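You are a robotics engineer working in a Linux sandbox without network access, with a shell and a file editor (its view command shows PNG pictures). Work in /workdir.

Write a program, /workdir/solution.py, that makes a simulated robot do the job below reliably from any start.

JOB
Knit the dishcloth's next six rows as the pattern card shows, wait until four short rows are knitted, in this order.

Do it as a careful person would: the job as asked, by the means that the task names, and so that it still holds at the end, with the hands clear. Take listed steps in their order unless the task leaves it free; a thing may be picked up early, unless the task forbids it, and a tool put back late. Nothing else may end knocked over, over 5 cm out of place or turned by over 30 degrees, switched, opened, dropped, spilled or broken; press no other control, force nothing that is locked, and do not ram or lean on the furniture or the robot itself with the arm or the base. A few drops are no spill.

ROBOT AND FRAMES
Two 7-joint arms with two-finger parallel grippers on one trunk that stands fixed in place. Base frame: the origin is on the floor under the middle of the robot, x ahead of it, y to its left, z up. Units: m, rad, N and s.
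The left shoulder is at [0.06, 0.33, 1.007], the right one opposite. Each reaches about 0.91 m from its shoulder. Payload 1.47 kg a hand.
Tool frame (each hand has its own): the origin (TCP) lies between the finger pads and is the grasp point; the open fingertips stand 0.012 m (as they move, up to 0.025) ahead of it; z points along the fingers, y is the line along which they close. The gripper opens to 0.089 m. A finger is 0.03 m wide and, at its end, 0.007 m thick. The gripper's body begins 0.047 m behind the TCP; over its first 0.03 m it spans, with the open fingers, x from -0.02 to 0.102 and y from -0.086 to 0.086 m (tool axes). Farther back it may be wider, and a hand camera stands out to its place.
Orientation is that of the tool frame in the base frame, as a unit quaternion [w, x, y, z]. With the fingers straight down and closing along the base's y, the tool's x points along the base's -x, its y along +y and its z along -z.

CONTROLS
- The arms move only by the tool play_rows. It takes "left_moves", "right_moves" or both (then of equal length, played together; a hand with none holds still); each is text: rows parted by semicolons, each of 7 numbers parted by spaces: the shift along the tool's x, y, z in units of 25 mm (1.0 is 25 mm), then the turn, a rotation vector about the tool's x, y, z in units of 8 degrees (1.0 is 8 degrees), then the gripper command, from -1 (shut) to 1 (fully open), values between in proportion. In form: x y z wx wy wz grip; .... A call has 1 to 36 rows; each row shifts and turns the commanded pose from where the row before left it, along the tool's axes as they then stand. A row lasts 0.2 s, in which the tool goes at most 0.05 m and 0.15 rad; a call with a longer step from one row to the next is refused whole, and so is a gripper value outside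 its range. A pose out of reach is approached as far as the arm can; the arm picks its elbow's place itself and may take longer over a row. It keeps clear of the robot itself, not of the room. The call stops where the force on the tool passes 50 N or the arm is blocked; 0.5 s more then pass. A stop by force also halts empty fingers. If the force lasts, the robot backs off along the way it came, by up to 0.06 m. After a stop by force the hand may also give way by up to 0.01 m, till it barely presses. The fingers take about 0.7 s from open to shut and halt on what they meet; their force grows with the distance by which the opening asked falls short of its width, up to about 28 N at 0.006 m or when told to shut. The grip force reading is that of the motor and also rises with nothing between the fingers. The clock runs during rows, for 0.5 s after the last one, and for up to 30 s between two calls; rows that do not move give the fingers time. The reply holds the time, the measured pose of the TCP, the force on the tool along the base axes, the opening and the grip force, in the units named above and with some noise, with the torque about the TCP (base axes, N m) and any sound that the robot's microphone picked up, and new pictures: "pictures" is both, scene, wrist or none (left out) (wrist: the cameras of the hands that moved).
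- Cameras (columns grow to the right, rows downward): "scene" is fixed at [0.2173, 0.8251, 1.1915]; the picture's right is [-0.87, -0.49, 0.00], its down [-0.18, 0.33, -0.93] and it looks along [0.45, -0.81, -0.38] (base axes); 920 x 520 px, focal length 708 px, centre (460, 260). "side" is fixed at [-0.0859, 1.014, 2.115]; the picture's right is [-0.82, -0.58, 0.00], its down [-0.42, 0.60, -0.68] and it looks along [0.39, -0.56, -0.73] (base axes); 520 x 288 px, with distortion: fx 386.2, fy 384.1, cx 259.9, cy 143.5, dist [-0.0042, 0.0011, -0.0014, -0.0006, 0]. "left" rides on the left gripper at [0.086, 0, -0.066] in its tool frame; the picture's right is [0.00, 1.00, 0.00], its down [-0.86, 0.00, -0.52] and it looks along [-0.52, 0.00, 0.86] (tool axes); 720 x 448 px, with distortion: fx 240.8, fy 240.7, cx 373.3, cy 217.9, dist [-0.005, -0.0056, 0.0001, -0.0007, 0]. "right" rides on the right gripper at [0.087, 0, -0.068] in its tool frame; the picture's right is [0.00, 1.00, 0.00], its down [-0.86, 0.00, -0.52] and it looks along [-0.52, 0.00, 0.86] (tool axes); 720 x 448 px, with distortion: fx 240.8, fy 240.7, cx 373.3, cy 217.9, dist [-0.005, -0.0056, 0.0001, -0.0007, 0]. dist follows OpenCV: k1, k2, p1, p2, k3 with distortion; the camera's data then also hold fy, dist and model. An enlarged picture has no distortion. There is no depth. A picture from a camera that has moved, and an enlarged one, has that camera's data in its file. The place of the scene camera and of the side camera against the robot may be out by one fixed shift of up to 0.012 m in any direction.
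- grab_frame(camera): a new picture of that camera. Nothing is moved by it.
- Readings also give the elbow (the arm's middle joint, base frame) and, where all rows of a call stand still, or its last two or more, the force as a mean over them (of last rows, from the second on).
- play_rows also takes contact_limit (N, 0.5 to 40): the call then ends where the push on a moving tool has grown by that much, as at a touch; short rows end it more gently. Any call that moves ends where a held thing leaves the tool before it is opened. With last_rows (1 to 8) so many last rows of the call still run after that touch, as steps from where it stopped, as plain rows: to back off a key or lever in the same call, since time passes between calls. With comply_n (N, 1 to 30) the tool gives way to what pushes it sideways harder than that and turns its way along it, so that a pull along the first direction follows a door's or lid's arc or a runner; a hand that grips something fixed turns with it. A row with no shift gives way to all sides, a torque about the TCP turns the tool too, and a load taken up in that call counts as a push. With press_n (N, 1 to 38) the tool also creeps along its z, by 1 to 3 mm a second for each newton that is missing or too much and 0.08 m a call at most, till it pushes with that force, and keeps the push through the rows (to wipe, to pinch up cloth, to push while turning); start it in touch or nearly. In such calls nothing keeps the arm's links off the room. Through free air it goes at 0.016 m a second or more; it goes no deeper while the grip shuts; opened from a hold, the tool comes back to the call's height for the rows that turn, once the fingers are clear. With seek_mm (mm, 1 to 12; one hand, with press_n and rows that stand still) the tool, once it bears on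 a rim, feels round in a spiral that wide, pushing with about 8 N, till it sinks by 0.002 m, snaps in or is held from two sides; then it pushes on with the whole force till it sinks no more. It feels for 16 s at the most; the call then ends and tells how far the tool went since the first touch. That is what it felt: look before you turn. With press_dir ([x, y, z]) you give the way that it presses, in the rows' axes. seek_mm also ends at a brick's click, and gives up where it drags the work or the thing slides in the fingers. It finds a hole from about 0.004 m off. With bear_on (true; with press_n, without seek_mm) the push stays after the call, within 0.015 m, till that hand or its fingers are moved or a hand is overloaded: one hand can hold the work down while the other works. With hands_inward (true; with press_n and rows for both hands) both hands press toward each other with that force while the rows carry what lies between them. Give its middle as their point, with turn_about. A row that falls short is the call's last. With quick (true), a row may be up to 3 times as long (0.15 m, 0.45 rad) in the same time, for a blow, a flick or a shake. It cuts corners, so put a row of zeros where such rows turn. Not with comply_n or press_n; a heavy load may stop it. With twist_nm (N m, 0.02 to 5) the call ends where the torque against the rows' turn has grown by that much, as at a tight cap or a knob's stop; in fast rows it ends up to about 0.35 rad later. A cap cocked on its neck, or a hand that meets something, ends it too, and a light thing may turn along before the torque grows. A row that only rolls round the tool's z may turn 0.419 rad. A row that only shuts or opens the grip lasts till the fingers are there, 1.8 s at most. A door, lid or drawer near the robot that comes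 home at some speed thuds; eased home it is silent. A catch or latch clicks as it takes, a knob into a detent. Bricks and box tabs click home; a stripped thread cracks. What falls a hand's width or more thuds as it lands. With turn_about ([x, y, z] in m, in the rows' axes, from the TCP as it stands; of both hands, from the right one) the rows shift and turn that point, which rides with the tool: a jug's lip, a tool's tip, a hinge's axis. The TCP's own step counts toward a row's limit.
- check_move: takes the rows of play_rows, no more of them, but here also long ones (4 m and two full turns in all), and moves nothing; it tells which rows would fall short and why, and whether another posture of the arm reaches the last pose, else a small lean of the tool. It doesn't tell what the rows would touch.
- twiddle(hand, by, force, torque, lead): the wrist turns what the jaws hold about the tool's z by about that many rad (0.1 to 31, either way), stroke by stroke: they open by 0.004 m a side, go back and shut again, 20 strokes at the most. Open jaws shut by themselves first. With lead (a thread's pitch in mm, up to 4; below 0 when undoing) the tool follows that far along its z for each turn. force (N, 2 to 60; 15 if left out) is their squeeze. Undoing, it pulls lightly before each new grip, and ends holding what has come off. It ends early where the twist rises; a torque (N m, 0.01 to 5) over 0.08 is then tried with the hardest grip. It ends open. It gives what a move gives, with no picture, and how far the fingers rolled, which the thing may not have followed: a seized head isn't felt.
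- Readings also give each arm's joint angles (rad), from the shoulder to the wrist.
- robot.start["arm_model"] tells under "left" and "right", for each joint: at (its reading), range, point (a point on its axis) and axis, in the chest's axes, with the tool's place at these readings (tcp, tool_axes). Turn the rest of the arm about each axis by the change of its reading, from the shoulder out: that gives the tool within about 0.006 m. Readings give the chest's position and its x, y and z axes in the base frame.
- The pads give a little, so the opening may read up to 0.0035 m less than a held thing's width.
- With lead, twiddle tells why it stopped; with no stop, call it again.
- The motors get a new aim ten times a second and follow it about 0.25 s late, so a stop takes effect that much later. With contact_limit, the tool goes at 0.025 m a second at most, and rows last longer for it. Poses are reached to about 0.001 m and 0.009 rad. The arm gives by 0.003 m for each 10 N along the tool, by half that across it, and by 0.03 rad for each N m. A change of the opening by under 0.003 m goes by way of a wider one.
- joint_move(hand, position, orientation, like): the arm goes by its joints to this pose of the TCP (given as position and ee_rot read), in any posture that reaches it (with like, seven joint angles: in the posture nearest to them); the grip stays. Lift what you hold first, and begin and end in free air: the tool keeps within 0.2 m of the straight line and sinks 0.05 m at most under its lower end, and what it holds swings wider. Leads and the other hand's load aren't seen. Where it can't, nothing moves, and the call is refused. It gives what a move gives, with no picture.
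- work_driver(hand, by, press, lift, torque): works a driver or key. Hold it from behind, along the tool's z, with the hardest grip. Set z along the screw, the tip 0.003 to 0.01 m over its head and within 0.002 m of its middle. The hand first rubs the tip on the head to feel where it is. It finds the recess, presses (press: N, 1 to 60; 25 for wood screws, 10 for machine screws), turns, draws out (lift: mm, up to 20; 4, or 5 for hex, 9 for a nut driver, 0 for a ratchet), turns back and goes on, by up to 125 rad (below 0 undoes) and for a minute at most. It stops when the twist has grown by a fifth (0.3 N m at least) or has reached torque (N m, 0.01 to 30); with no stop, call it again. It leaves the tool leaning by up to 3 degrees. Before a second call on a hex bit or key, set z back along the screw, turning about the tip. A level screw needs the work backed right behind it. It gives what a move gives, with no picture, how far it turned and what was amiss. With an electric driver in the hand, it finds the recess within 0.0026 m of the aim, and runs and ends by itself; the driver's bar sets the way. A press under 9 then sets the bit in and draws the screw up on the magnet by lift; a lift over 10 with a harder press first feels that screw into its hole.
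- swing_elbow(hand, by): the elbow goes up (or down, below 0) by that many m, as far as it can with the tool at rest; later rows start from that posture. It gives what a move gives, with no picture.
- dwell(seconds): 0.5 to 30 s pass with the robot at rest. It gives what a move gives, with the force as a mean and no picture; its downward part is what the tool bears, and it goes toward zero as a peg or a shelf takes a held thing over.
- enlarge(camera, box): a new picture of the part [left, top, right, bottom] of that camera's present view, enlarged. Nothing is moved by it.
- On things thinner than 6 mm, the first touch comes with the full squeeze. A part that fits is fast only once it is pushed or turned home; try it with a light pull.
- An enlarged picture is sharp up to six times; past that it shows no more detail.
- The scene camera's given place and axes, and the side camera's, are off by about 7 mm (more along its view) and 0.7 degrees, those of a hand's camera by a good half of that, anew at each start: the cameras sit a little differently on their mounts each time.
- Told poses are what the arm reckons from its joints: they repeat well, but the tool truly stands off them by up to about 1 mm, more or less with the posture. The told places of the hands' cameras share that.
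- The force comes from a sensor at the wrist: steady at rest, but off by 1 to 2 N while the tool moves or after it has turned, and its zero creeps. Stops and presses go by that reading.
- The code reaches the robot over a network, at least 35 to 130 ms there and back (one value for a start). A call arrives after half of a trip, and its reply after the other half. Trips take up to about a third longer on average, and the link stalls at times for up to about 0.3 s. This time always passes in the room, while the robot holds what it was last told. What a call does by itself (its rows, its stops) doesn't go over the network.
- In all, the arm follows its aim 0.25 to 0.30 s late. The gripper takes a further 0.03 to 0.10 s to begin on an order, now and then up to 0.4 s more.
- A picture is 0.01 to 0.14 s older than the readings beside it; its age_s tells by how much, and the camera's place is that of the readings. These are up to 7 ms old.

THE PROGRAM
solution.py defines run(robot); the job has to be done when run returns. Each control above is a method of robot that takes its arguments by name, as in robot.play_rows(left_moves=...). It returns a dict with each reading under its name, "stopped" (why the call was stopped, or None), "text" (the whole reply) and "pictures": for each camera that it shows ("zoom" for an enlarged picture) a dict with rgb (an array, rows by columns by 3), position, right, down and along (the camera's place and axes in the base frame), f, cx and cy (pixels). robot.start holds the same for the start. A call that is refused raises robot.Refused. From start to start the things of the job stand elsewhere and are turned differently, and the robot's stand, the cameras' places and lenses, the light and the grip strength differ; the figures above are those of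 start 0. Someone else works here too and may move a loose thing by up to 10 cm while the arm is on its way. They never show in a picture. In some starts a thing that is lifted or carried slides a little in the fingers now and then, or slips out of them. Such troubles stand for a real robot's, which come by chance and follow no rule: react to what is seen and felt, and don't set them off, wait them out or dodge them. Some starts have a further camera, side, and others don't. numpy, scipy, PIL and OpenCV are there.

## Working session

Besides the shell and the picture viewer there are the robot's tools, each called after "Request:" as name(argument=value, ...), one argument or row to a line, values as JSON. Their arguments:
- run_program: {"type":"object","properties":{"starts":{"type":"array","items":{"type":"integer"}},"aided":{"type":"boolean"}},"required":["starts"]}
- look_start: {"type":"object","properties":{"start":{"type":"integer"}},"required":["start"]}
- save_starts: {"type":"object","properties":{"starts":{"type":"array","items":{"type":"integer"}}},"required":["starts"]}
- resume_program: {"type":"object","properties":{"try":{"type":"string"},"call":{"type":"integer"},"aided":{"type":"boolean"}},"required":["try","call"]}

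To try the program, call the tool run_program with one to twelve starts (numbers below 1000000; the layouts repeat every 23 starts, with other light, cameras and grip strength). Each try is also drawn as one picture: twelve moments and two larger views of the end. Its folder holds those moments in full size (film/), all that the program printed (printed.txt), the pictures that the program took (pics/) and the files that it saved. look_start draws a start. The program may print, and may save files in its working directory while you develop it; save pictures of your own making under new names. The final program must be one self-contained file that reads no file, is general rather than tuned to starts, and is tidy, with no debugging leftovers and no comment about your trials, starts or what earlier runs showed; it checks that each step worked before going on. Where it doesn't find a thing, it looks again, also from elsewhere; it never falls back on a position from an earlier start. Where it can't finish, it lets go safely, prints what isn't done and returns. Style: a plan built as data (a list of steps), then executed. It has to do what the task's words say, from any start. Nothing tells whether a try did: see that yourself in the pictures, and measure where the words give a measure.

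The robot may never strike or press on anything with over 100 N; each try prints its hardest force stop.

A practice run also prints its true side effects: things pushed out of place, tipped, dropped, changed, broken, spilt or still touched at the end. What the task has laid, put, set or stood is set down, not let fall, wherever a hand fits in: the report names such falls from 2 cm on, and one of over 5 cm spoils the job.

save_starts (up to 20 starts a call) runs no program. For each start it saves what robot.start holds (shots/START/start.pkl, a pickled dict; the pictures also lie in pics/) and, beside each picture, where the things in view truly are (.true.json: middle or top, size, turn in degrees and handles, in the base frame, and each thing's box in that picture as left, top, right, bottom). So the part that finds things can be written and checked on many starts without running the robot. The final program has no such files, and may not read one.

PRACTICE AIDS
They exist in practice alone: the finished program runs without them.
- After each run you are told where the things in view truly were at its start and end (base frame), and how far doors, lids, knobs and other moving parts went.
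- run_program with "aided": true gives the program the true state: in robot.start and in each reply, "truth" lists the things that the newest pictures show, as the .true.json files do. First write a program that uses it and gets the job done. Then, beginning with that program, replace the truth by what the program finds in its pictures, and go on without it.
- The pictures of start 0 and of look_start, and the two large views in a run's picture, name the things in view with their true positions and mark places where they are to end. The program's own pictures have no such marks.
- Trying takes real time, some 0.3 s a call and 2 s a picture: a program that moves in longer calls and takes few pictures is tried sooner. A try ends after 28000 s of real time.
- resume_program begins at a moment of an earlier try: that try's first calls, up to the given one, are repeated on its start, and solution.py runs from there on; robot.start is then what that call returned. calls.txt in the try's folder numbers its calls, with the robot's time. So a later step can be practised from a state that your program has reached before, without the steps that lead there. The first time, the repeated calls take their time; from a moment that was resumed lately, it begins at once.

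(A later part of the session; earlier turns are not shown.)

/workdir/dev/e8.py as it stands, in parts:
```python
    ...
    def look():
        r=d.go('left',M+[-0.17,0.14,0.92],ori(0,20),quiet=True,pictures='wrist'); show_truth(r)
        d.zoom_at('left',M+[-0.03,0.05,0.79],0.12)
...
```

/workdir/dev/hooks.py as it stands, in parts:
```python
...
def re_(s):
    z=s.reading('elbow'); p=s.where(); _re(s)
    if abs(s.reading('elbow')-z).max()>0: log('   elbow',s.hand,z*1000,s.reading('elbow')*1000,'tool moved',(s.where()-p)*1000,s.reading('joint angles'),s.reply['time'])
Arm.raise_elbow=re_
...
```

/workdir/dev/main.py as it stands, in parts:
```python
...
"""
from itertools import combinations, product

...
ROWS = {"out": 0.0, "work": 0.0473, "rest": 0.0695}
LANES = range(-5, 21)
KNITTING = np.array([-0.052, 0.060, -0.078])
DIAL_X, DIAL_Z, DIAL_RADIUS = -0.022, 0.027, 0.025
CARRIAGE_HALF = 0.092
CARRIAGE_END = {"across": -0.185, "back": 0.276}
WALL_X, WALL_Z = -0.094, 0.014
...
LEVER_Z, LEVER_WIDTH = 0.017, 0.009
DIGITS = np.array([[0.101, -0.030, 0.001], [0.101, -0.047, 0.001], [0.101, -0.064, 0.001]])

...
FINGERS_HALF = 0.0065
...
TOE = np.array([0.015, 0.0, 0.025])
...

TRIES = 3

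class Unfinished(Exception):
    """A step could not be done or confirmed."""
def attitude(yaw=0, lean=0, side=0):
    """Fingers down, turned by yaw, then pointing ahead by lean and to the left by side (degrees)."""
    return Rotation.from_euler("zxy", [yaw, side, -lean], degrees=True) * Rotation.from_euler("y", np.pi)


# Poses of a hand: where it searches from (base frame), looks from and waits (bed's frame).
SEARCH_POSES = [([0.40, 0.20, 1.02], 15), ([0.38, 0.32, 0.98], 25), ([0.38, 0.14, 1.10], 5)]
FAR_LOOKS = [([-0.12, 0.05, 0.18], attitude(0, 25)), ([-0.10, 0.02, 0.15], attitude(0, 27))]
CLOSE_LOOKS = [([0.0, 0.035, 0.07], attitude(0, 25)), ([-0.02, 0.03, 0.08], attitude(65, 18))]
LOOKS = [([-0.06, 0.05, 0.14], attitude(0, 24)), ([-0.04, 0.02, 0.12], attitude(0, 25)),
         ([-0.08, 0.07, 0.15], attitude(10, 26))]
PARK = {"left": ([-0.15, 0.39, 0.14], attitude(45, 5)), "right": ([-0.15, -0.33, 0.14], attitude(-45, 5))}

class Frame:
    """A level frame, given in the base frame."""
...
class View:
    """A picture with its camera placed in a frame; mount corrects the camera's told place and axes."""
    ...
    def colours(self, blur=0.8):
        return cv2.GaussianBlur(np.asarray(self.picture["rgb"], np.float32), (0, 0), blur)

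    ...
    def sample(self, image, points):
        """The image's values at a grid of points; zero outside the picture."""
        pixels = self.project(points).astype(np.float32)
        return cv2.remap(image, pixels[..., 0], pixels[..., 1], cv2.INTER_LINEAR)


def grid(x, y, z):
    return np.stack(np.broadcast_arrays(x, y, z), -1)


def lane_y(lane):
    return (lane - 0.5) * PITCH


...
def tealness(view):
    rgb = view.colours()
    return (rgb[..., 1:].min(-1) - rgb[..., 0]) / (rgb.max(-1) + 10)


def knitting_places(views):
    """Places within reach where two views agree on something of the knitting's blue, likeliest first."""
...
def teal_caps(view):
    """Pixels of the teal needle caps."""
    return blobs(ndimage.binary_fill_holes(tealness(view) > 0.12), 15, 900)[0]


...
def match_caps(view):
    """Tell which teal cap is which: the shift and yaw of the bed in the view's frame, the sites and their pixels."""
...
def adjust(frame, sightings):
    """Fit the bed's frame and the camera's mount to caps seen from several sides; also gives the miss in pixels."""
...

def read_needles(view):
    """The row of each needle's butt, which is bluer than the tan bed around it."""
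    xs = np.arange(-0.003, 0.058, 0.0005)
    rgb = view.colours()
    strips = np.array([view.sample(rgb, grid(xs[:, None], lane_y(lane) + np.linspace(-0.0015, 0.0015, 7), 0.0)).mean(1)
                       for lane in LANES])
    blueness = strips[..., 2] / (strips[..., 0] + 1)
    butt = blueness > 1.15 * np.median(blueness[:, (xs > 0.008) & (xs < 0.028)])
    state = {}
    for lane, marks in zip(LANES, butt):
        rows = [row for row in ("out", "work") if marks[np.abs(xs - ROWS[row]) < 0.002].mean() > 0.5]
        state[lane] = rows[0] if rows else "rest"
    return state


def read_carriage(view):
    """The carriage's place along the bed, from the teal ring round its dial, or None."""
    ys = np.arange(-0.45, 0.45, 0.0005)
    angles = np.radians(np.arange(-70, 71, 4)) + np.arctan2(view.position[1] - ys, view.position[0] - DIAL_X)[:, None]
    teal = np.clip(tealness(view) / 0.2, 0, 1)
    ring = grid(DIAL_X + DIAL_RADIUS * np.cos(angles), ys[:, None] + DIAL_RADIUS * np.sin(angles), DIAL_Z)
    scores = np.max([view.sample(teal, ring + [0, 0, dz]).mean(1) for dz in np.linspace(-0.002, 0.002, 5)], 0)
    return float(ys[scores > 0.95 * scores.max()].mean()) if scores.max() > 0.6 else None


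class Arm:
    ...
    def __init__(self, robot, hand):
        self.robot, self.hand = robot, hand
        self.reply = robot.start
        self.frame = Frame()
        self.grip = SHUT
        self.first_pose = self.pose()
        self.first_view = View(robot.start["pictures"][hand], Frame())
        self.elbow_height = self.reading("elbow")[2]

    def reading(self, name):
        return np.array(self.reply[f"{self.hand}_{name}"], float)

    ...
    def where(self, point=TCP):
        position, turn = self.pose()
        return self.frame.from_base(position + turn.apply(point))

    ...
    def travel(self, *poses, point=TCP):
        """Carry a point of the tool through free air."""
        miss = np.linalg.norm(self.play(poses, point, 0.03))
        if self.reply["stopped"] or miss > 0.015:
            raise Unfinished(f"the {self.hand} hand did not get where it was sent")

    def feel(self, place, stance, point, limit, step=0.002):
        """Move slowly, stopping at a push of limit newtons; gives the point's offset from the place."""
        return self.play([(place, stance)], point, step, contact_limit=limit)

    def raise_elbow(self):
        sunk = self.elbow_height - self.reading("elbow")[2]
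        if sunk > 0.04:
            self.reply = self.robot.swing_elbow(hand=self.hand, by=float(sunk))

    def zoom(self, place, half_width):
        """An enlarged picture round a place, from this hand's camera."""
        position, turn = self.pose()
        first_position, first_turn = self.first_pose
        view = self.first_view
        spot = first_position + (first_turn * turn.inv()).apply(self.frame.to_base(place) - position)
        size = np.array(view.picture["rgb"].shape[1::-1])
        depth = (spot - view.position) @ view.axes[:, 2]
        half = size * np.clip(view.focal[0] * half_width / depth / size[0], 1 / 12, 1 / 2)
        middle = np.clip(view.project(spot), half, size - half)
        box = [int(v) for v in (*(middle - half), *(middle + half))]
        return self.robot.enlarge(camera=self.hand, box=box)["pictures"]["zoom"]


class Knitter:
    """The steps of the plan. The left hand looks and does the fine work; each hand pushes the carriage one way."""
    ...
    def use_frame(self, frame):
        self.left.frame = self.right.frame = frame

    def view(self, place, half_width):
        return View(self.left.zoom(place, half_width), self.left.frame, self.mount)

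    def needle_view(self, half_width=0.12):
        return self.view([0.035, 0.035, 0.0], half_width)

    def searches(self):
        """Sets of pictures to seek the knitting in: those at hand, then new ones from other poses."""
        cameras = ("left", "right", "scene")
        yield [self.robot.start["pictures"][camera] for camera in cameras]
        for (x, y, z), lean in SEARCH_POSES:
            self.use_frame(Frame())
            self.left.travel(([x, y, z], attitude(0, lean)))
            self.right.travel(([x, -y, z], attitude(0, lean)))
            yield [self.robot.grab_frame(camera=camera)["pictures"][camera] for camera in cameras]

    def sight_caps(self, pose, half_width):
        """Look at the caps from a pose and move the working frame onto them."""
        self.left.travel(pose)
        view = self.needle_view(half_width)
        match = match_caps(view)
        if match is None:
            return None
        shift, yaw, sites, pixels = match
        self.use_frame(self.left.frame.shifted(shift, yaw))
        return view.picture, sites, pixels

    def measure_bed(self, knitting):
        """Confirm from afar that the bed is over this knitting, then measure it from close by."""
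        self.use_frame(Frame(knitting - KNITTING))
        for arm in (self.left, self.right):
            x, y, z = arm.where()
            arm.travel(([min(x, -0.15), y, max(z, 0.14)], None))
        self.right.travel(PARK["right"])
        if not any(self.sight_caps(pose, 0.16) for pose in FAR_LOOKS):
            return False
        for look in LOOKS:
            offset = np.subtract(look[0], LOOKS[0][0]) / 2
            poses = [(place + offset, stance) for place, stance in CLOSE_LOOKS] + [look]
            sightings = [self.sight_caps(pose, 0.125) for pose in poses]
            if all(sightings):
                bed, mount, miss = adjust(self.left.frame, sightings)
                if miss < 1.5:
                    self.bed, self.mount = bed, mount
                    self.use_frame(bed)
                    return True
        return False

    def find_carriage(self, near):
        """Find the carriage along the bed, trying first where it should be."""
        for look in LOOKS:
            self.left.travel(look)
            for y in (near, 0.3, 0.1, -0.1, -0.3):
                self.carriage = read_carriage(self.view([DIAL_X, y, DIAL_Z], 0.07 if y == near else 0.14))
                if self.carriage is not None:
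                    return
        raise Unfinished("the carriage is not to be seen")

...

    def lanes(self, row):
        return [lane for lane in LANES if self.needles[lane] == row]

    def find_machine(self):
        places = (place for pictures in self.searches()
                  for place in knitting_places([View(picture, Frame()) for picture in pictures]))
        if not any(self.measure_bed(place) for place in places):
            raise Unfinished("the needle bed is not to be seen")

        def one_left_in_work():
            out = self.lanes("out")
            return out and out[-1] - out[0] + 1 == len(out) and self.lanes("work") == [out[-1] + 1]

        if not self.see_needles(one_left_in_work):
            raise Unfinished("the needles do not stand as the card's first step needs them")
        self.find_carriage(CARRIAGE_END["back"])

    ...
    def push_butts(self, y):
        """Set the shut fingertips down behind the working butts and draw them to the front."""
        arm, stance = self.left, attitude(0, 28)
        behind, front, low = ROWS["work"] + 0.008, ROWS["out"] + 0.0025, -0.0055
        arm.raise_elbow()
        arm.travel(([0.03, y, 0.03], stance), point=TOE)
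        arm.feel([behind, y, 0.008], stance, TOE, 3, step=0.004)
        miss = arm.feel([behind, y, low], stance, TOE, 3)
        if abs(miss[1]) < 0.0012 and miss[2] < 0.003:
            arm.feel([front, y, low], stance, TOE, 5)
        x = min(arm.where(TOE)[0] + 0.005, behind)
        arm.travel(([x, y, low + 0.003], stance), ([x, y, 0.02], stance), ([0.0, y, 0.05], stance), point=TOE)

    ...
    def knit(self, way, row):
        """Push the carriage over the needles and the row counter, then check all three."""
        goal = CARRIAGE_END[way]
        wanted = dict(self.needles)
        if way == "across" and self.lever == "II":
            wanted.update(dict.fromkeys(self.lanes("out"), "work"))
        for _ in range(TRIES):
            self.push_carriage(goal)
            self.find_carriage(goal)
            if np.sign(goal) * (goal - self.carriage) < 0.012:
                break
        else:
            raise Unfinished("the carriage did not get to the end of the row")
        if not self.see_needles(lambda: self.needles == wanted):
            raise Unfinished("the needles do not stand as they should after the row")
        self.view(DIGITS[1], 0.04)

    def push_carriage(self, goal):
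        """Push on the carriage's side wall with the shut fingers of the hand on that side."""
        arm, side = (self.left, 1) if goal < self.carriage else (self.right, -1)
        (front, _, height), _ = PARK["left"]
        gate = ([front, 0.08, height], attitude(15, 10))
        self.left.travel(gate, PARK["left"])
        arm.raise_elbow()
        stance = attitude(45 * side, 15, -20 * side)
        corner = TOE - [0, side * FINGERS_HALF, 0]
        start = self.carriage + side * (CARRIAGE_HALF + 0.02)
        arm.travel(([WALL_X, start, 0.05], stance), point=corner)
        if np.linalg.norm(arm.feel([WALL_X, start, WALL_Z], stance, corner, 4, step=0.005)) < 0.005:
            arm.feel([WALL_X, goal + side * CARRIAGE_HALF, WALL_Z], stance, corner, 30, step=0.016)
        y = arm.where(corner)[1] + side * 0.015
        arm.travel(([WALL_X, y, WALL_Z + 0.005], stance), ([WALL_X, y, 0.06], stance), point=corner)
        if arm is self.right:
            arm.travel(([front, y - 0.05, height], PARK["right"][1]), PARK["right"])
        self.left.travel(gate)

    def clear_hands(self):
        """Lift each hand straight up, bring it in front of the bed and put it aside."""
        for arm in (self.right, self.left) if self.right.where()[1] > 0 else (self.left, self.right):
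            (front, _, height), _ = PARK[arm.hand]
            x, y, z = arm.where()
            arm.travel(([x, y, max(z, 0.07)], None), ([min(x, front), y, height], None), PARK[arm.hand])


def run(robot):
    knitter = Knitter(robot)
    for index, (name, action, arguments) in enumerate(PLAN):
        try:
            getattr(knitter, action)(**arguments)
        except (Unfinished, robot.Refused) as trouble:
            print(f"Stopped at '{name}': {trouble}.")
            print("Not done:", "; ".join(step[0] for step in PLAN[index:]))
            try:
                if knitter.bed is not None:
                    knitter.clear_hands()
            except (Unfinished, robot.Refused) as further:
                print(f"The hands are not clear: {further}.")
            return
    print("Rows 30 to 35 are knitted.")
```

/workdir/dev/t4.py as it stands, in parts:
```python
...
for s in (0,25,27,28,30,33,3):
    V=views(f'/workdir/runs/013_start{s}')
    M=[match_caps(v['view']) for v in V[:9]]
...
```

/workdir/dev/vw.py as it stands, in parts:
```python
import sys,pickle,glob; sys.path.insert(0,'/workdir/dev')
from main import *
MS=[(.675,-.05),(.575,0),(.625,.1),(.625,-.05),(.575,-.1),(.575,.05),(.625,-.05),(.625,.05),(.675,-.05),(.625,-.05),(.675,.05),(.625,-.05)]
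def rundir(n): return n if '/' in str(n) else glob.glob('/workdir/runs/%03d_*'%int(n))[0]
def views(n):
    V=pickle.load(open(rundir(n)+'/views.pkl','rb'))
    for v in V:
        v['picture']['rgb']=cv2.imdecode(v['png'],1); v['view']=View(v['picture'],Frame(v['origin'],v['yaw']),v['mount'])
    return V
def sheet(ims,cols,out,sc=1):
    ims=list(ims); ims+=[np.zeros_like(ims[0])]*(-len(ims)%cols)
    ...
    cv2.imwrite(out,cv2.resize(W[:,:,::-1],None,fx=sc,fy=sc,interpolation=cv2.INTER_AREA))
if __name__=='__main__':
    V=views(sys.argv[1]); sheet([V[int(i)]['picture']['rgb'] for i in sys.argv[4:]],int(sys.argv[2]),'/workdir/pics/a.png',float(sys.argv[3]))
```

View /workdir/pics/a.png

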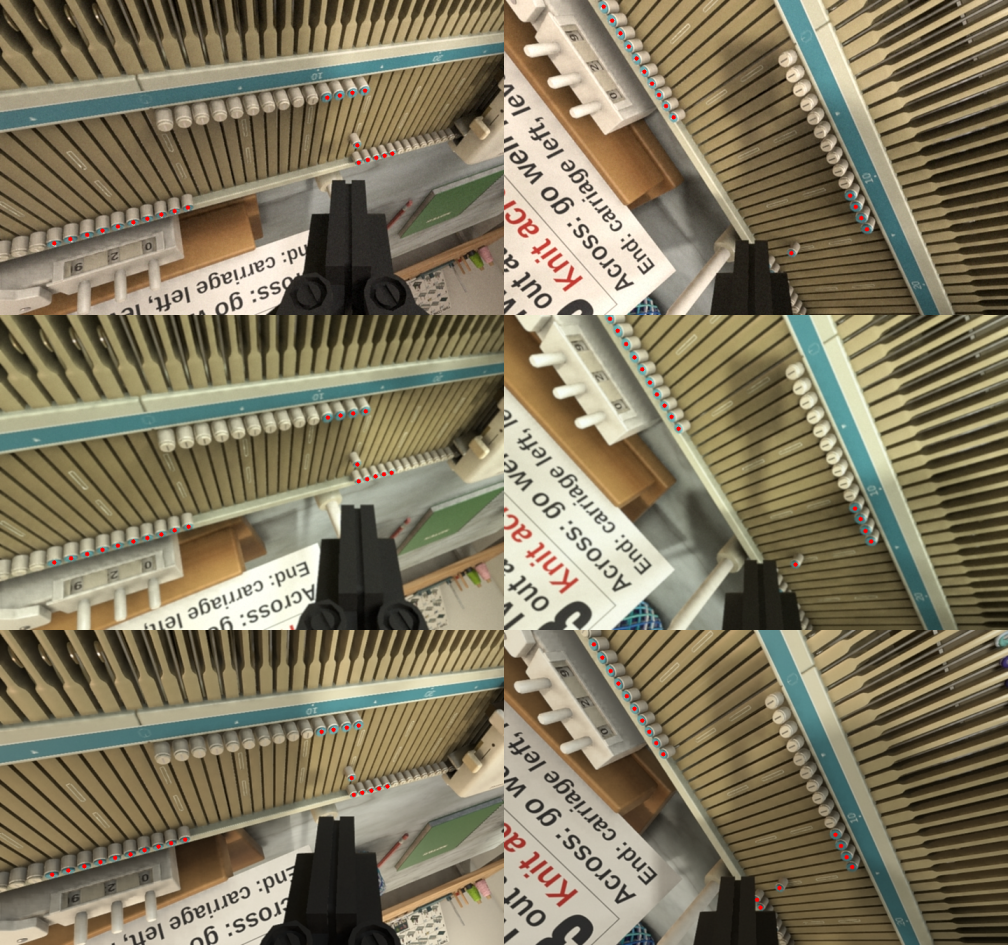

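```bash
cd /workdir && python - <<'EOF'
import re
s=open('dev/main.py').read()
a=s.index('def read_needles'); b=s.index('def read_carriage')
s=s[:a]+'''def butt_places(view):
    """How far back each lane's butt stands, from the far edge of its cap, which is bluer than the tan bed."""
    xs = np.arange(-0.004, 0.056, 0.00025)
    rgb = view.colours()
    strips = np.array([view.sample(rgb, grid(xs[:, None], lane_y(lane) + np.linspace(-0.0012, 0.0012, 7), 0.0)).mean(1)
                       for lane in LANES])
    strips = ndimage.uniform_filter1d(strips, 5, axis=1)
    blueness = strips[..., 2] / (strips[..., :2].mean(-1) + 1)
    bed = np.median(blueness[:, (xs > 0.008) & (xs < 0.028)])
    places = []
    for marks in blueness > 1.13 * bed:
        marks = ndimage.median_filter(marks, 15, mode="nearest")
        runs, count = ndimage.label(marks)
        first = xs[runs == 1]
        places.append(first[-1] - CAP_EDGE if count and first[0] < ROWS["work"] else ROWS["rest"])
    return places


def read_needles(view):
    """The row that each needle stands in."""
    return {lane: next((row for row, x in ROWS.items() if abs(place - x) < ROW_SLACK[row]), "between")
            for lane, place in zip(LANES, butt_places(view))}


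def read_digit(view, place):
    """How well each figure from 0 to 9 matches the counter's window at this place."""
    offsets = np.arange(50, -51, -1) * 0.0001
    window = view.sample(view.colours().mean(-1), place + grid(0.0, offsets, offsets[:, None]))
    scores = []
    for figure in range(10):
        ink = cv2.putText(np.zeros((120, 120), np.uint8), str(figure), (20, 100), cv2.FONT_HERSHEY_SIMPLEX, 3, 255, 9)
        left, top, width, height = cv2.boundingRect(ink)
        glyph = np.pad(cv2.resize(ink[top:top + height, left:left + width], (round(44 * width / height), 44)), 4)
        glyph = cv2.GaussianBlur(-glyph.astype(np.float32), (0, 0), 3)
        scores.append(cv2.matchTemplate(window, glyph, cv2.TM_CCOEFF_NORMED).max())
    return np.array(scores)


'''+s[b:]
s=s.replace('LANES = range','ROW_SLACK = {"out": 0.002, "work": 0.004, "rest": 0.004}\nCAP_EDGE = 0.003\nLANES = range')
open('dev/main.py','w').write(s)
EOF
cat > dev/t5.py <<'EOF'
from vw import *
import main
np.set_printoptions(precision=2,suppress=True,linewidth=220)
print(cv2.__version__)
def rep(tag,w):
    p=np.array(butt_places(w))*1000; o=p[p<20]; k=p[(p>20)&(p<60)]
    print(tag,''.join(x[0] for x in read_needles(w).values()),'out',len(o) and (o.min().round(1).item(),o.max().round(1).item()),'work',len(k) and (k.min().round(1).item(),k.max().round(1).item()),'p99.5 %.2f'%np.percentile(tealness(w),99.5))
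def dig(tag,w,txt):
    o=[]
    for p,c in zip(DIGITS,txt):
        sc=read_digit(w,p); e=sc[int(c)]; sc[int(c)]=0; o.append('%s:%.2f (%d:%.2f)'%(c,e,sc.argmax(),sc.max()))
    print('   ',tag,*o)
for s in (0,25,27,28,30,33,3):
    V=views(f'/workdir/runs/013_start{s}')
    S=[(V[i]['picture'],*match_caps(V[i]['view'])[2:]) for i in (2,5,8)]
    b,mt,e=adjust(Frame(V[1]['origin'],V[1]['yaw']),S)
    rep(s,View(V[8]['picture'],b,mt)); dig(s,View(V[10]['picture'],b,mt),'029')
n=30
for v in views(12)[4:]:
    if v['hw']==0.12: rep('r12',v['view'])
    if v['hw']==0.04: dig('r12',v['view'],'%03d'%n); n+=1
# finger occlusion of yawed look
sites=np.array([[.0695,lane_y(n),0] for n in list(range(-9,1))+list(range(16,21))]+[[0,lane_y(n),0] for n in range(11,15)])
A=np.array([[0,1,0],[-.857,0,-.515],[-.515,0,.857]]).T; c=np.array([.086,0,-.066])
def uv(P): v=(P-c)@A; return v[...,:2]/v[...,2:]
for p,a in [([0.02,0.07,0.07],(60,25,-10)),([0.02,0.07,0.085],(55,28,-5)),([0.025,0.06,0.09],(55,28,0)),([0.02,0.06,0.09],(50,28,-4))]:
    R=attitude(*a); u=uv(R.inv().apply(sites-p)); C=R.inv().apply(np.array([.035,.035,0])-p); d=((C-c)@A)[2]; print(p,a,'finger v',uv(TOE)[1].round(2),'L16,L20',u[[10,14]].ravel(),'extent/half',np.abs(u-uv(C)).max(0)/(.125/d*np.array([1,.62])))
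EOF
cd dev; python t5.py
```

```text
4.12.0
0 rbrrrroooooooooooooowrrrrr out (0.3, 7.3) work (48.0, 48.0) p99.5 0.39
    0 0:0.95 (1:0.77) 2:0.87 (7:0.61) 9:0.89 (1:0.78)
25 rrrrrroooooooooooooowrrrrr out (0.0, 0.8) work (48.0, 48.0) p99.5 0.34
    25 0:0.96 (1:0.74) 2:0.90 (7:0.64) 9:0.88 (0:0.77)
27 rbrrrroooooooooooooowrrrrr out (0.3, 6.8) work (48.0, 48.0) p99.5 0.35
    27 0:0.94 (1:0.78) 2:0.87 (7:0.63) 9:0.88 (1:0.76)
28 rbrrrroooooooooooooowrrrrr out (0.5, 15.0) work (48.3, 48.3) p99.5 0.39
    28 0:0.94 (1:0.76) 2:0.89 (7:0.64) 9:0.87 (0:0.78)
30 rrrrrroooooooooooooowrrrrr out (0.0, 0.5) work (47.8, 47.8) p99.5 0.35
    30 0:0.93 (1:0.75) 2:0.84 (1:0.64) 9:0.85 (1:0.75)
33 rbrrrroooooooooooooowrrrrr out (0.3, 11.0) work (48.0, 48.0) p99.5 0.32
    33 0:0.86 (1:0.77) 2:0.83 (7:0.65) 9:0.76 (1:0.77)
3 rrrrrroooooooooooooowrrrrr out (0.0, 0.8) work (48.0, 48.0) p99.5 0.34
    3 0:0.93 (1:0.75) 2:0.87 (7:0.67) 9:0.85 (1:0.75)
r12 rrrrrroooooooooooooowrrrrr out (0.8, 1.3) work (48.8, 48.8) p99.5 0.39
r12 rbrrrrooooooooooooooorrrrr out (1.0, 1.5) work (34.0, 34.0) p99.5 0.39
r12 rrrrrrwwwwwwwbwwwwwwwrrrrr out (19.3, 19.3) work (48.5, 49.3) p99.5 0.40
    r12 0:0.95 (1:0.76) 3:0.77 (8:0.68) 0:0.94 (1:0.81)
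r12 rrrrrrwwwwwwwbwwwwwwwrrrrr out (19.3, 19.3) work (48.8, 49.5) p99.5 0.39
    r12 0:0.94 (1:0.74) 3:0.75 (8:0.66) 1:0.86 (3:0.71)
r12 rrrrrroowwwwwwwwwwwwwrrrrr out (0.5, 0.5) work (48.3, 49.3) p99.5 0.39
r12 rrrrrroowwwwwbwwwwwwwrrrrr out (0.5, 18.8) work (48.3, 49.3) p99.5 0.39
    r12 0:0.94 (1:0.74) 3:0.76 (1:0.64) 2:0.91 (7:0.64)
r12 rrrrrroowwwwbwwwwwwwwrrrrr out (0.8, 19.8) work (48.5, 49.5) p99.5 0.39
    r12 0:0.94 (1:0.74) 3:0.78 (8:0.63) 3:0.77 (1:0.64)
r12 rrrrrroooowwwwwwwwwwwrrrrr out (1.0, 1.3) work (49.0, 50.0) p99.5 0.39
r12 rrrrrroooowwwbwwwwwwwrrrrr out (0.8, 19.0) work (48.8, 49.5) p99.5 0.39
    r12 0:0.95 (1:0.75) 3:0.78 (8:0.67) 4:0.79 (1:0.87)
r12 rbrrrroooowwwwwwwwwwwrrrrr out (0.5, 5.5) work (48.5, 49.3) p99.5 0.39
    r12 0:0.95 (1:0.76) 3:0.77 (8:0.64) 5:0.80 (8:0.81)
[0.02, 0.07, 0.07] (60, 25, -10) finger v 0.12 L16,L20 [0.05 0.21 0.11 0.31] extent/half [0.61 0.98]
[0.02, 0.07, 0.085] (55, 28, -5) finger v 0.12 L16,L20 [0.1  0.1  0.16 0.19] extent/half [0.68 0.92]
[0.025, 0.06, 0.09] (55, 28, 0) finger v 0.12 L16,L20 [0.13 0.07 0.19 0.16] extent/half [0.72 0.96]
[0.02, 0.06, 0.09] (50, 28, -4) finger v 0.12 L16,L20 [0.14 0.1  0.22 0.18] extent/half [0.71 0.81]
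```

```bash
cd /workdir && cat > dev/t6.py <<'EOF'
from vw import *
W=[]
for s in (28,33):
    V=views(f'/workdir/runs/013_start{s}')
    S=[(V[i]['picture'],*match_caps(V[i]['view'])[2:]) for i in (2,5,8)]
    b,mt,e=adjust(Frame(V[1]['origin'],V[1]['yaw']),S); W.append(View(V[8]['picture'],b,mt))
V=views(12); W+=[V[6]['view'],V[17]['view']]
ims=[]
for w in W:
    g=w.sample(w.colours(),grid(np.arange(.06,-.012,-.00025)[:,None],np.arange(.135,-.045,-.00025)[None],0.0))
    h=cv2.blur(g,(5,9)); bl=h[...,2]/(h[...,:2].mean(-1)+1); bl/=np.median(bl[130:210])
    ims+=[g.astype(np.uint8),cv2.applyColorMap(np.clip((bl-.9)/.5*255,0,255).astype(np.uint8),cv2.COLORMAP_JET)[...,::-1]]
sheet(ims,2,'/workdir/pics/a.png',0.9)
EOF
cd dev; python t6.py
```

```text
(no output)
```

View /workdir/pics/a.png

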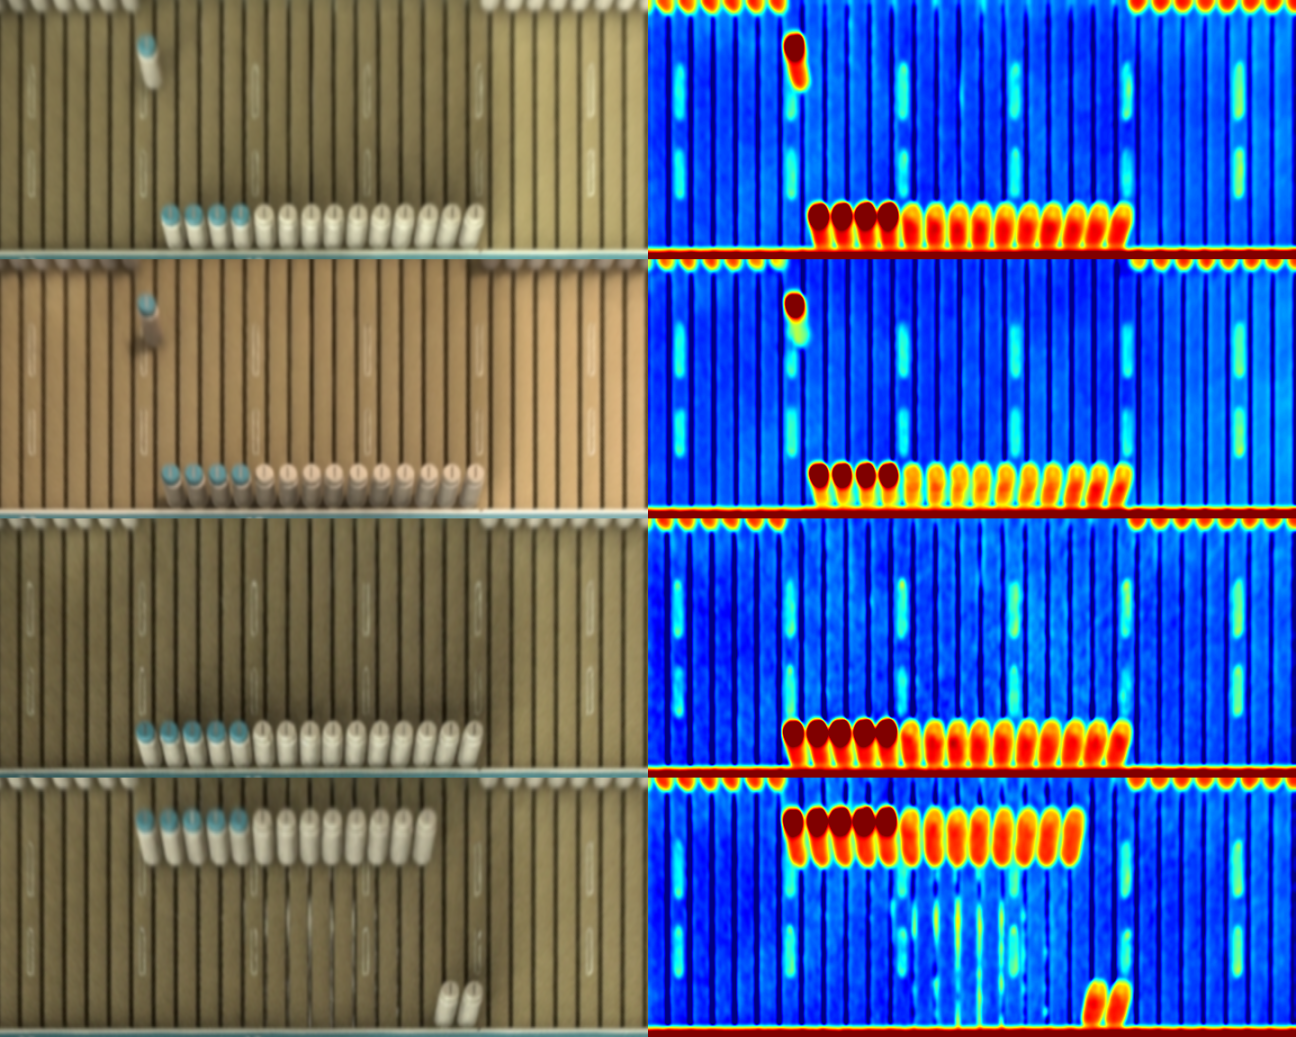

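```bash
cd /workdir && python - <<'EOF'
s=open('dev/main.py').read()
a=s.index('def butt_places'); b=s.index('def read_carriage')
s=s[:a]+'''def read_needles(view):
    """Which needles are fully out and which in work: their butts are bluer than the tan bed."""
    xs = np.arange(-0.004, 0.052, 0.00025)
    rgb = view.colours()
    across = np.linspace(-0.0018, 0.0018, 11)
    strips = np.array([view.sample(rgb, grid(xs[:, None], lane_y(lane) + across, 0.0)).mean(1) for lane in LANES])
    blueness = strips[..., 2] / (strips[..., :2].mean(-1) + 1)
    blueness /= np.median(blueness[:, (xs > 0.008) & (xs < 0.028)]) + 1e-6
    present = {row: blueness[:, np.abs(xs - ROWS[row] + 0.001) < 0.002].mean(1) > 1.13 for row in ("out", "work")}
    slopes = ndimage.gaussian_filter1d(blueness, 3, axis=1, order=1)
    centres = xs[slopes[:, xs < 0.015].argmin(1)] - CAP_RADIUS
    rows = np.select([present["work"], present["out"] & (centres < ROWS["out"] + 0.002)], ["work", "out"], "elsewhere")
    return dict(zip(LANES, rows.tolist()))


def glyph(figure):
    """A dark figure as the counter prints it, at ten pixels to the millimetre."""
    ink = cv2.putText(np.zeros((120, 120), np.uint8), str(figure), (20, 100), cv2.FONT_HERSHEY_SIMPLEX, 3, 255, 9)
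    left, top, width, height = cv2.boundingRect(ink)
    half = 9 if figure == 1 else 15
    ink = np.pad(cv2.resize(ink[top:top + height, left:left + width], (2 * half, 44)), [(4, 4), (18 - half,) * 2])
    return cv2.GaussianBlur(-ink.astype(np.float32), (0, 0), 3)


def counter_shows(view, number):
    """Whether the figures of this number fit the counter's windows about as well as any figure does."""
    offsets = np.arange(50, -51, -1) * 0.0001
    grey = view.colours().mean(-1)
    for place, figure in zip(DIGITS, f"{number:03d}"):
        window = view.sample(grey, place + grid(0.0, offsets, offsets[:, None]))
        fits = [cv2.matchTemplate(window, glyph(n), cv2.TM_CCOEFF_NORMED).max() for n in range(10)]
        if fits[int(figure)] < max(max(fits) - 0.06, 0.6):
            return False
    return True


'''+s[b:]
s=s.replace('ROW_SLACK = {"out": 0.002, "work": 0.004, "rest": 0.004}\nCAP_EDGE = 0.003\n','CAP_RADIUS = 0.0028\n')
s=s.replace('''    rgb = view.colours()
    return (rgb[..., 1:].min(-1) - rgb[..., 0]) / (rgb.max(-1) + 10)
''','''    """How teal each pixel is; the most teal things in the picture come to about 1."""
    rgb = view.colours()
    teal = (rgb[..., 1:].min(-1) - rgb[..., 0]) / (rgb.max(-1) + 10)
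    return teal / np.float32(max(np.percentile(teal, 99.5), 0.2))
''').replace('tealness(view) > 0.12','tealness(view) > 0.33').replace('tealness(view) / 0.2, 0, 1','tealness(view) / 0.55, 0, 1')
s=s.replace('''CLOSE_LOOKS = [([0.0, 0.035, 0.07], attitude(0, 25)), ([-0.02, 0.03, 0.08], attitude(65, 18))]''','''CLOSE_LOOKS = [([0.0, 0.05, 0.07], attitude(0, 27, 24)), ([0.02, 0.06, 0.09], attitude(52, 28, -4))]''')
open('dev/main.py','w').write(s)
EOF
cat > dev/t5.py <<'EOF'
from vw import *
import main,inspect
np.set_printoptions(precision=2,suppress=True,linewidth=220)
src=inspect.getsource(read_needles).replace('def read_needles','def rn').replace('    return dict(','    return locals()\n    dict(');exec(src)
def rep(tag,w):
    L=rn(w); xs=L['xs']; B=np.r_[[L['blueness'][:,np.abs(xs-ROWS[r]+.001)<.002].mean(1) for r in('out','work')]]; c=L['centres'][L['present']['out']]*1000
    print(tag,''.join(x[0] for x in L['rows']),'absent max %.2f present min %.2f'%(B[B<1.13].max(),B[B>1.13].min()),'centres',len(c) and np.array([c.min(),c.max()]))
def dig(tag,w,txt):
    o=[]; offsets=np.arange(50,-51,-1)*1e-4
    for p,c in zip(DIGITS,txt):
        win=w.sample(w.colours().mean(-1),p+grid(0.0,offsets,offsets[:,None])); R=[cv2.matchTemplate(win,glyph(n),cv2.TM_CCOEFF_NORMED) for n in range(10)]
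        sc=np.array([r.max() for r in R]); r=R[int(c)]; at=np.array(np.unravel_index(r.argmax(),r.shape))-np.array(r.shape)//2
        e=sc[int(c)]; sc[int(c)]=0; o.append('%s:%.2f (%d:%.2f prev %.2f) %s'%(c,e,sc.argmax(),sc.max(),sc[int(c)-1],at))
    print('   ',tag,*o,counter_shows(w,int(txt)))
if __name__=='__main__':
  for s in (0,25,27,28,30,33,3):
    V=views(f'/workdir/runs/013_start{s}')
    S=[(V[i]['picture'],*match_caps(V[i]['view'])[2:]) for i in (2,5,8)]
    b,mt,e=adjust(Frame(V[1]['origin'],V[1]['yaw']),S)
    rep(s,View(V[8]['picture'],b,mt)); dig(s,View(V[10]['picture'],b,mt),'029')
  n=30
  for v in views(12)[4:]:
    if v['hw']==0.12: rep('r12',v['view'])
    if v['hw']==0.04: dig('r12',v['view'],'%03d'%n); n+=1
EOF
cd dev; python t5.py
```

```text
0 eeeeeeooooooooooooooweeeee absent max 1.03 present min 1.30 centres [0.2 0.7]
    0 0:0.94 (1:0.70 prev 0.69) [ 0 14] 2:0.83 (7:0.57 prev 0.44) [-1 12] 9:0.90 (0:0.73 prev 0.60) [-1 11] True
25 eeeeeeooooooooooooooweeeee absent max 1.00 present min 1.23 centres [0.2  0.45]
    25 0:0.95 (9:0.68 prev 0.68) [ 0 14] 2:0.88 (7:0.60 prev 0.40) [-1 12] 9:0.89 (0:0.75 prev 0.60) [-1 11] True
27 eeeeeeooooooooooooooweeeee absent max 1.04 present min 1.30 centres [0.2  0.45]
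    27 0:0.93 (1:0.74 prev 0.67) [ 2 13] 2:0.84 (7:0.58 prev 0.48) [ 1 12] 9:0.88 (0:0.73 prev 0.57) [ 1 11] True
28 eeeeeeooooooooooooooweeeee absent max 1.03 present min 1.29 centres [0.45 0.95]
    28 0:0.94 (1:0.69 prev 0.68) [ 2 13] 2:0.86 (7:0.60 prev 0.45) [ 1 12] 9:0.87 (0:0.76 prev 0.57) [ 2 10] True
30 eeeeeeooooooooooooooweeeee absent max 1.02 present min 1.27 centres [-0.05  0.2 ]
    30 0:0.93 (1:0.69 prev 0.64) [ 0 12] 2:0.81 (7:0.59 prev 0.41) [-1 10] 9:0.86 (0:0.70 prev 0.59) [0 9] True
33 eeeeeeooooooooooooooweeeee absent max 1.04 present min 1.26 centres [0.2  0.45]
    33 0:0.85 (1:0.77 prev 0.56) [ 1 12] 2:0.81 (7:0.61 prev 0.44) [ 1 11] 9:0.75 (1:0.70 prev 0.58) [ 2 10] True
3 eeeeeeooooooooooooooweeeee absent max 1.03 present min 1.29 centres [0.2  0.45]
    3 0:0.93 (1:0.70 prev 0.65) [ 5 12] 2:0.84 (7:0.63 prev 0.37) [ 4 11] 9:0.86 (0:0.70 prev 0.58) [5 9] True
r12 eeeeeeooooooooooooooweeeee absent max 1.03 present min 1.30 centres [0.7  0.95]
r12 eeeeeeoooooooooooooooeeeee absent max 1.03 present min 1.30 centres [0.7 1.2]
r12 eeeeeewwwwwwwwwwwwwwweeeee absent max 1.04 present min 1.28 centres 0
    r12 0:0.94 (1:0.69 prev 0.69) [-4  7] 3:0.76 (8:0.66 prev 0.55) [-3  6] 0:0.93 (1:0.76 prev 0.66) [-4  4] True
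r12 eeeeeewwwwwwwwwwwwwwweeeee absent max 1.05 present min 1.28 centres 0
    r12 0:0.93 (1:0.71 prev 0.67) [-6  8] 3:0.73 (8:0.64 prev 0.54) [-5  7] 1:0.86 (3:0.72 prev 0.49) [-7  2] True
r12 eeeeeeoowwwwwwwwwwwwweeeee absent max 1.07 present min 1.28 centres [0.7 0.7]
r12 eeeeeeoowwwwwwwwwwwwweeeee absent max 1.07 present min 1.28 centres [0.7 0.7]
    r12 0:0.94 (9:0.68 prev 0.68) [-4  8] 3:0.74 (1:0.61 prev 0.52) [-3  8] 2:0.88 (7:0.59 prev 0.49) [-6  5] True
r12 eeeeeeoowwwwwwwwwwwwweeeee absent max 1.04 present min 1.28 centres [0.95 0.95]
    r12 0:0.94 (1:0.69 prev 0.68) [-5 10] 3:0.76 (8:0.61 prev 0.52) [-4  9] 3:0.75 (8:0.60 prev 0.55) [-4  7] True
r12 eeeeeeoooowwwwwwwwwwweeeee absent max 1.05 present min 1.29 centres [1.2  1.45]
r12 eeeeeeoooowwwwwwwwwwweeeee absent max 1.05 present min 1.28 centres [0.95 1.2 ]
    r12 0:0.95 (9:0.70 prev 0.70) [-6  8] 3:0.76 (8:0.65 prev 0.53) [-5  7] 4:0.76 (1:0.80 prev 0.52) [-6  9] True
r12 eeeeeeoooowwwwwwwwwwweeeee absent max 1.05 present min 1.29 centres [0.7  0.95]
    r12 0:0.94 (1:0.69 prev 0.67) [-4  9] 3:0.75 (8:0.62 prev 0.56) [-3  8] 5:0.79 (8:0.79 prev 0.65) [-5 25] True
```

```bash
cd /workdir && python - <<'EOF'
s=open('dev/main.py').read()
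def rep(a,b,new):
    global s
    i=s.index(a); j=s.index(b,i); s=s[:i]+new+s[j:]
def sub(a,b):
    global s
    assert a in s,a
    s=s.replace(a,b)
rep('def counter_shows','def read_carriage','''def read_counter(view, numbers):
    """Which of these numbers the row counter shows, or None."""
    offsets = np.arange(50, -51, -1) * 0.0001
    grey = view.colours().mean(-1)
    windows = [view.sample(grey, place + grid(0.0, offsets, offsets[:, None])) for place in DIGITS]
    fits = {number: [cv2.matchTemplate(window, glyph(int(figure)), cv2.TM_CCOEFF_NORMED).max()
                     for window, figure in zip(windows, f"{number:03d}")] for number in numbers}
    best = max(numbers, key=lambda number: sum(fits[number]))
    return best if min(fits[best]) > 0.55 else None


''')
sub('[[0.101, -0.030, 0.001], [0.101, -0.047, 0.001], [0.101, -0.064, 0.001]]','[[0.101, -0.031, 0.001], [0.101, -0.048, 0.001], [0.101, -0.065, 0.001]]')
sub('"across": -0.185, "back": 0.276','"across": -0.23, "back": 0.278')
sub('SEARCH_POSES = [([0.40, 0.20, 1.02], 15), ([0.38, 0.32, 0.98], 25), ([0.38, 0.14, 1.10], 5)]','SEARCH_POSES = [([0.38, 0.18, 1.0], 15), ([0.38, 0.30, 0.98], 22), ([0.34, 0.14, 1.06], 15)]')
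sub('TRIES = 3','EASY_POSTURE = [0.5, 0.2, -0.2, 2.0, 0.0, 0.7, -2.3]\nTRIES = 3')
sub('''PARK = {"left": ([-0.15, 0.39, 0.14], attitude(45, 5)), "right": ([-0.15, -0.33, 0.14], attitude(-45, 5))}''','''FREE_X, FREE_Z = -0.15, 0.14
GATE = ([FREE_X, 0.08, FREE_Z], attitude(15, 10))
PARK = {"left": ([FREE_X, 0.39, FREE_Z], attitude(55, 5)), "right": ([FREE_X, -0.35, FREE_Z], attitude(-55, 5))}''')
sub('''        self.elbow_height = self.reading("elbow")[2]\n''','')
rep('    def raise_elbow','    def zoom','''    def unwind(self):
        """In free air, bring a twisted shoulder back to the posture that reaches all along the bed."""
        if np.abs(self.reading("joint angles") - EASY_POSTURE)[[0, 2]].max() < 0.8:
            return
        with suppress(self.robot.Refused):
            self.reply = self.robot.joint_move(hand=self.hand, position=self.reading("position").tolist(),
                                               orientation=self.reading("ee_rot").tolist(), like=EASY_POSTURE)

''')
sub('from itertools','from contextlib import suppress\nfrom itertools')
sub('''        arm.raise_elbow()
        arm.travel(([0.03''','''        arm.travel(([0.03''')
sub('''            arm.raise_elbow()
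''','')
rep('    def searches','    def sight_caps','''    def seek_knitting(self):
        """Yield places where the knitting may hang, looking from one pair of drawn-back poses after another."""
        for (x, y, z), lean in SEARCH_POSES:
            self.use_frame(Frame())
            for arm in (self.left, self.right):
                now = arm.where()
                arm.travel(([min(now[0], x + 0.04), now[1], z], None), ([x, arm.side * y, z], attitude(0, lean)))
            yield from knitting_places([View(self.robot.grab_frame(camera=camera)["pictures"][camera], Frame())
                                        for camera in ("left", "right", "scene")])

''')
sub('''        for arm in (self.left, self.right):
            x, y, z = arm.where()
            arm.travel(([min(x, -0.15), y, max(z, 0.14)], None))
        self.right.travel(PARK["right"])
''','''        self.right.travel(PARK["right"])
        self.left.travel(GATE)
        self.left.unwind()
''')
sub('''        self.robot, self.hand = robot, hand
''','''        self.robot, self.hand = robot, hand
        self.side = 1 if hand == "left" else -1
''')
rep('        places = (place for','            raise Unf','''        if not any(self.measure_bed(place) for place in self.seek_knitting()):
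''')
rep('    def find_carriage','    def lanes','''    def look_round(self):
        """Bring the left hand to one looking pose after another, the nearest first."""
        for pose in sorted(LOOKS, key=lambda look: np.linalg.norm(self.left.where() - look[0]) > 0.005):
            if np.linalg.norm(self.left.where() - pose[0]) > 0.005:
                self.left.travel(pose)
            yield

    def find_carriage(self, near):
        """Find the carriage along the bed, trying first where it should be."""
        for _ in self.look_round():
            for y, half_width in [(near, 0.08), (0.3, 0.14), (0.1, 0.14), (-0.1, 0.14), (-0.3, 0.14)]:
                self.carriage = read_carriage(self.view([DIAL_X, y, DIAL_Z], half_width))
                if self.carriage is not None:
                    return
        raise Unfinished("the carriage is not to be seen")

    def see_needles(self, good):
        """Read the needles, from further poses while the reading is not a good one."""
        for _ in self.look_round():
            self.needles = read_needles(self.needle_view())
            if good():
                return True
        return False

    def check_counter(self, row):
        readings = []
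        for _ in self.look_round():
            readings.append(read_counter(self.view(DIGITS[1], 0.04), (row - 1, row)))
            if readings[-1] == row:
                return
        if None not in readings:
            raise Unfinished("the row counter did not count the row")
        print(f"The counter can't be read after row {row}; the carriage and the needles show the row is done.")

''')
sub('        self.view(DIGITS[1], 0.04)\n\n','        self.check_counter(row)\n\n')
rep('    def push_carriage','def run(','''    def push_carriage(self, goal):
        """Push on the carriage's side wall with the shut fingers of the hand on that side."""
        arm = self.left if goal < self.carriage else self.right
        side = arm.side
        stance = attitude(65 * side, 15, -15 * side)
        corner = TOE - [0, side * FINGERS_HALF, 0]
        start = self.carriage + side * (CARRIAGE_HALF + 0.02)
        self.left.travel(GATE, PARK["left"])
        arm.travel(([WALL_X, start, 0.12], stance), point=corner)
        arm.unwind()
        arm.travel(([WALL_X, start, 0.05], stance), point=corner)
        if np.linalg.norm(arm.feel([WALL_X, start, WALL_Z], stance, corner, 4, step=0.005)) < 0.005:
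            arm.feel([WALL_X, goal + side * CARRIAGE_HALF, WALL_Z], stance, corner, 30, step=0.016)
        y = arm.where(corner)[1] + side * 0.015
        arm.travel(([WALL_X, y, WALL_Z + 0.005], stance), ([WALL_X, y, 0.06], stance), point=corner)
        if arm is self.right:
            arm.travel(([FREE_X, y - 0.05, FREE_Z], PARK["right"][1]), PARK["right"])
        self.left.travel(GATE)
        self.left.unwind()

    def clear_hands(self):
        """Lift each hand straight up, bring it in front of the bed and put it aside."""
        for arm in (self.left, self.right):
            x, y, z = arm.where()
            arm.travel(([x, y, max(z, 0.07)], None), ([min(x, FREE_X), y, FREE_Z], None), PARK[arm.hand])


''')
open('dev/main.py','w').write(s)
h=open('dev/hooks.py').read()
h=h.replace('raise_elbow','unwind').replace("'   elbow'","'   unwind'")
h+='''
_knit=Knitter.knit
def knit(s,way,row):
    _knit(s,way=way,row=row)
    if row==35:
        s.left.travel(([-0.10,0.06,0.07],attitude(0,22))); s.view([-0.06,0.05,-0.02],0.075); s.left.travel(LOOKS[0])
Knitter.knit=knit
'''
open('dev/hooks.py','w').write(h)
EOF
cat dev/main.py dev/hooks.py > solution.py; python -m pyflakes dev/main.py; python -c "import runpy; runpy.run_path('solution.py')"
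```

```text
python3.13: No module named pyflakes
```

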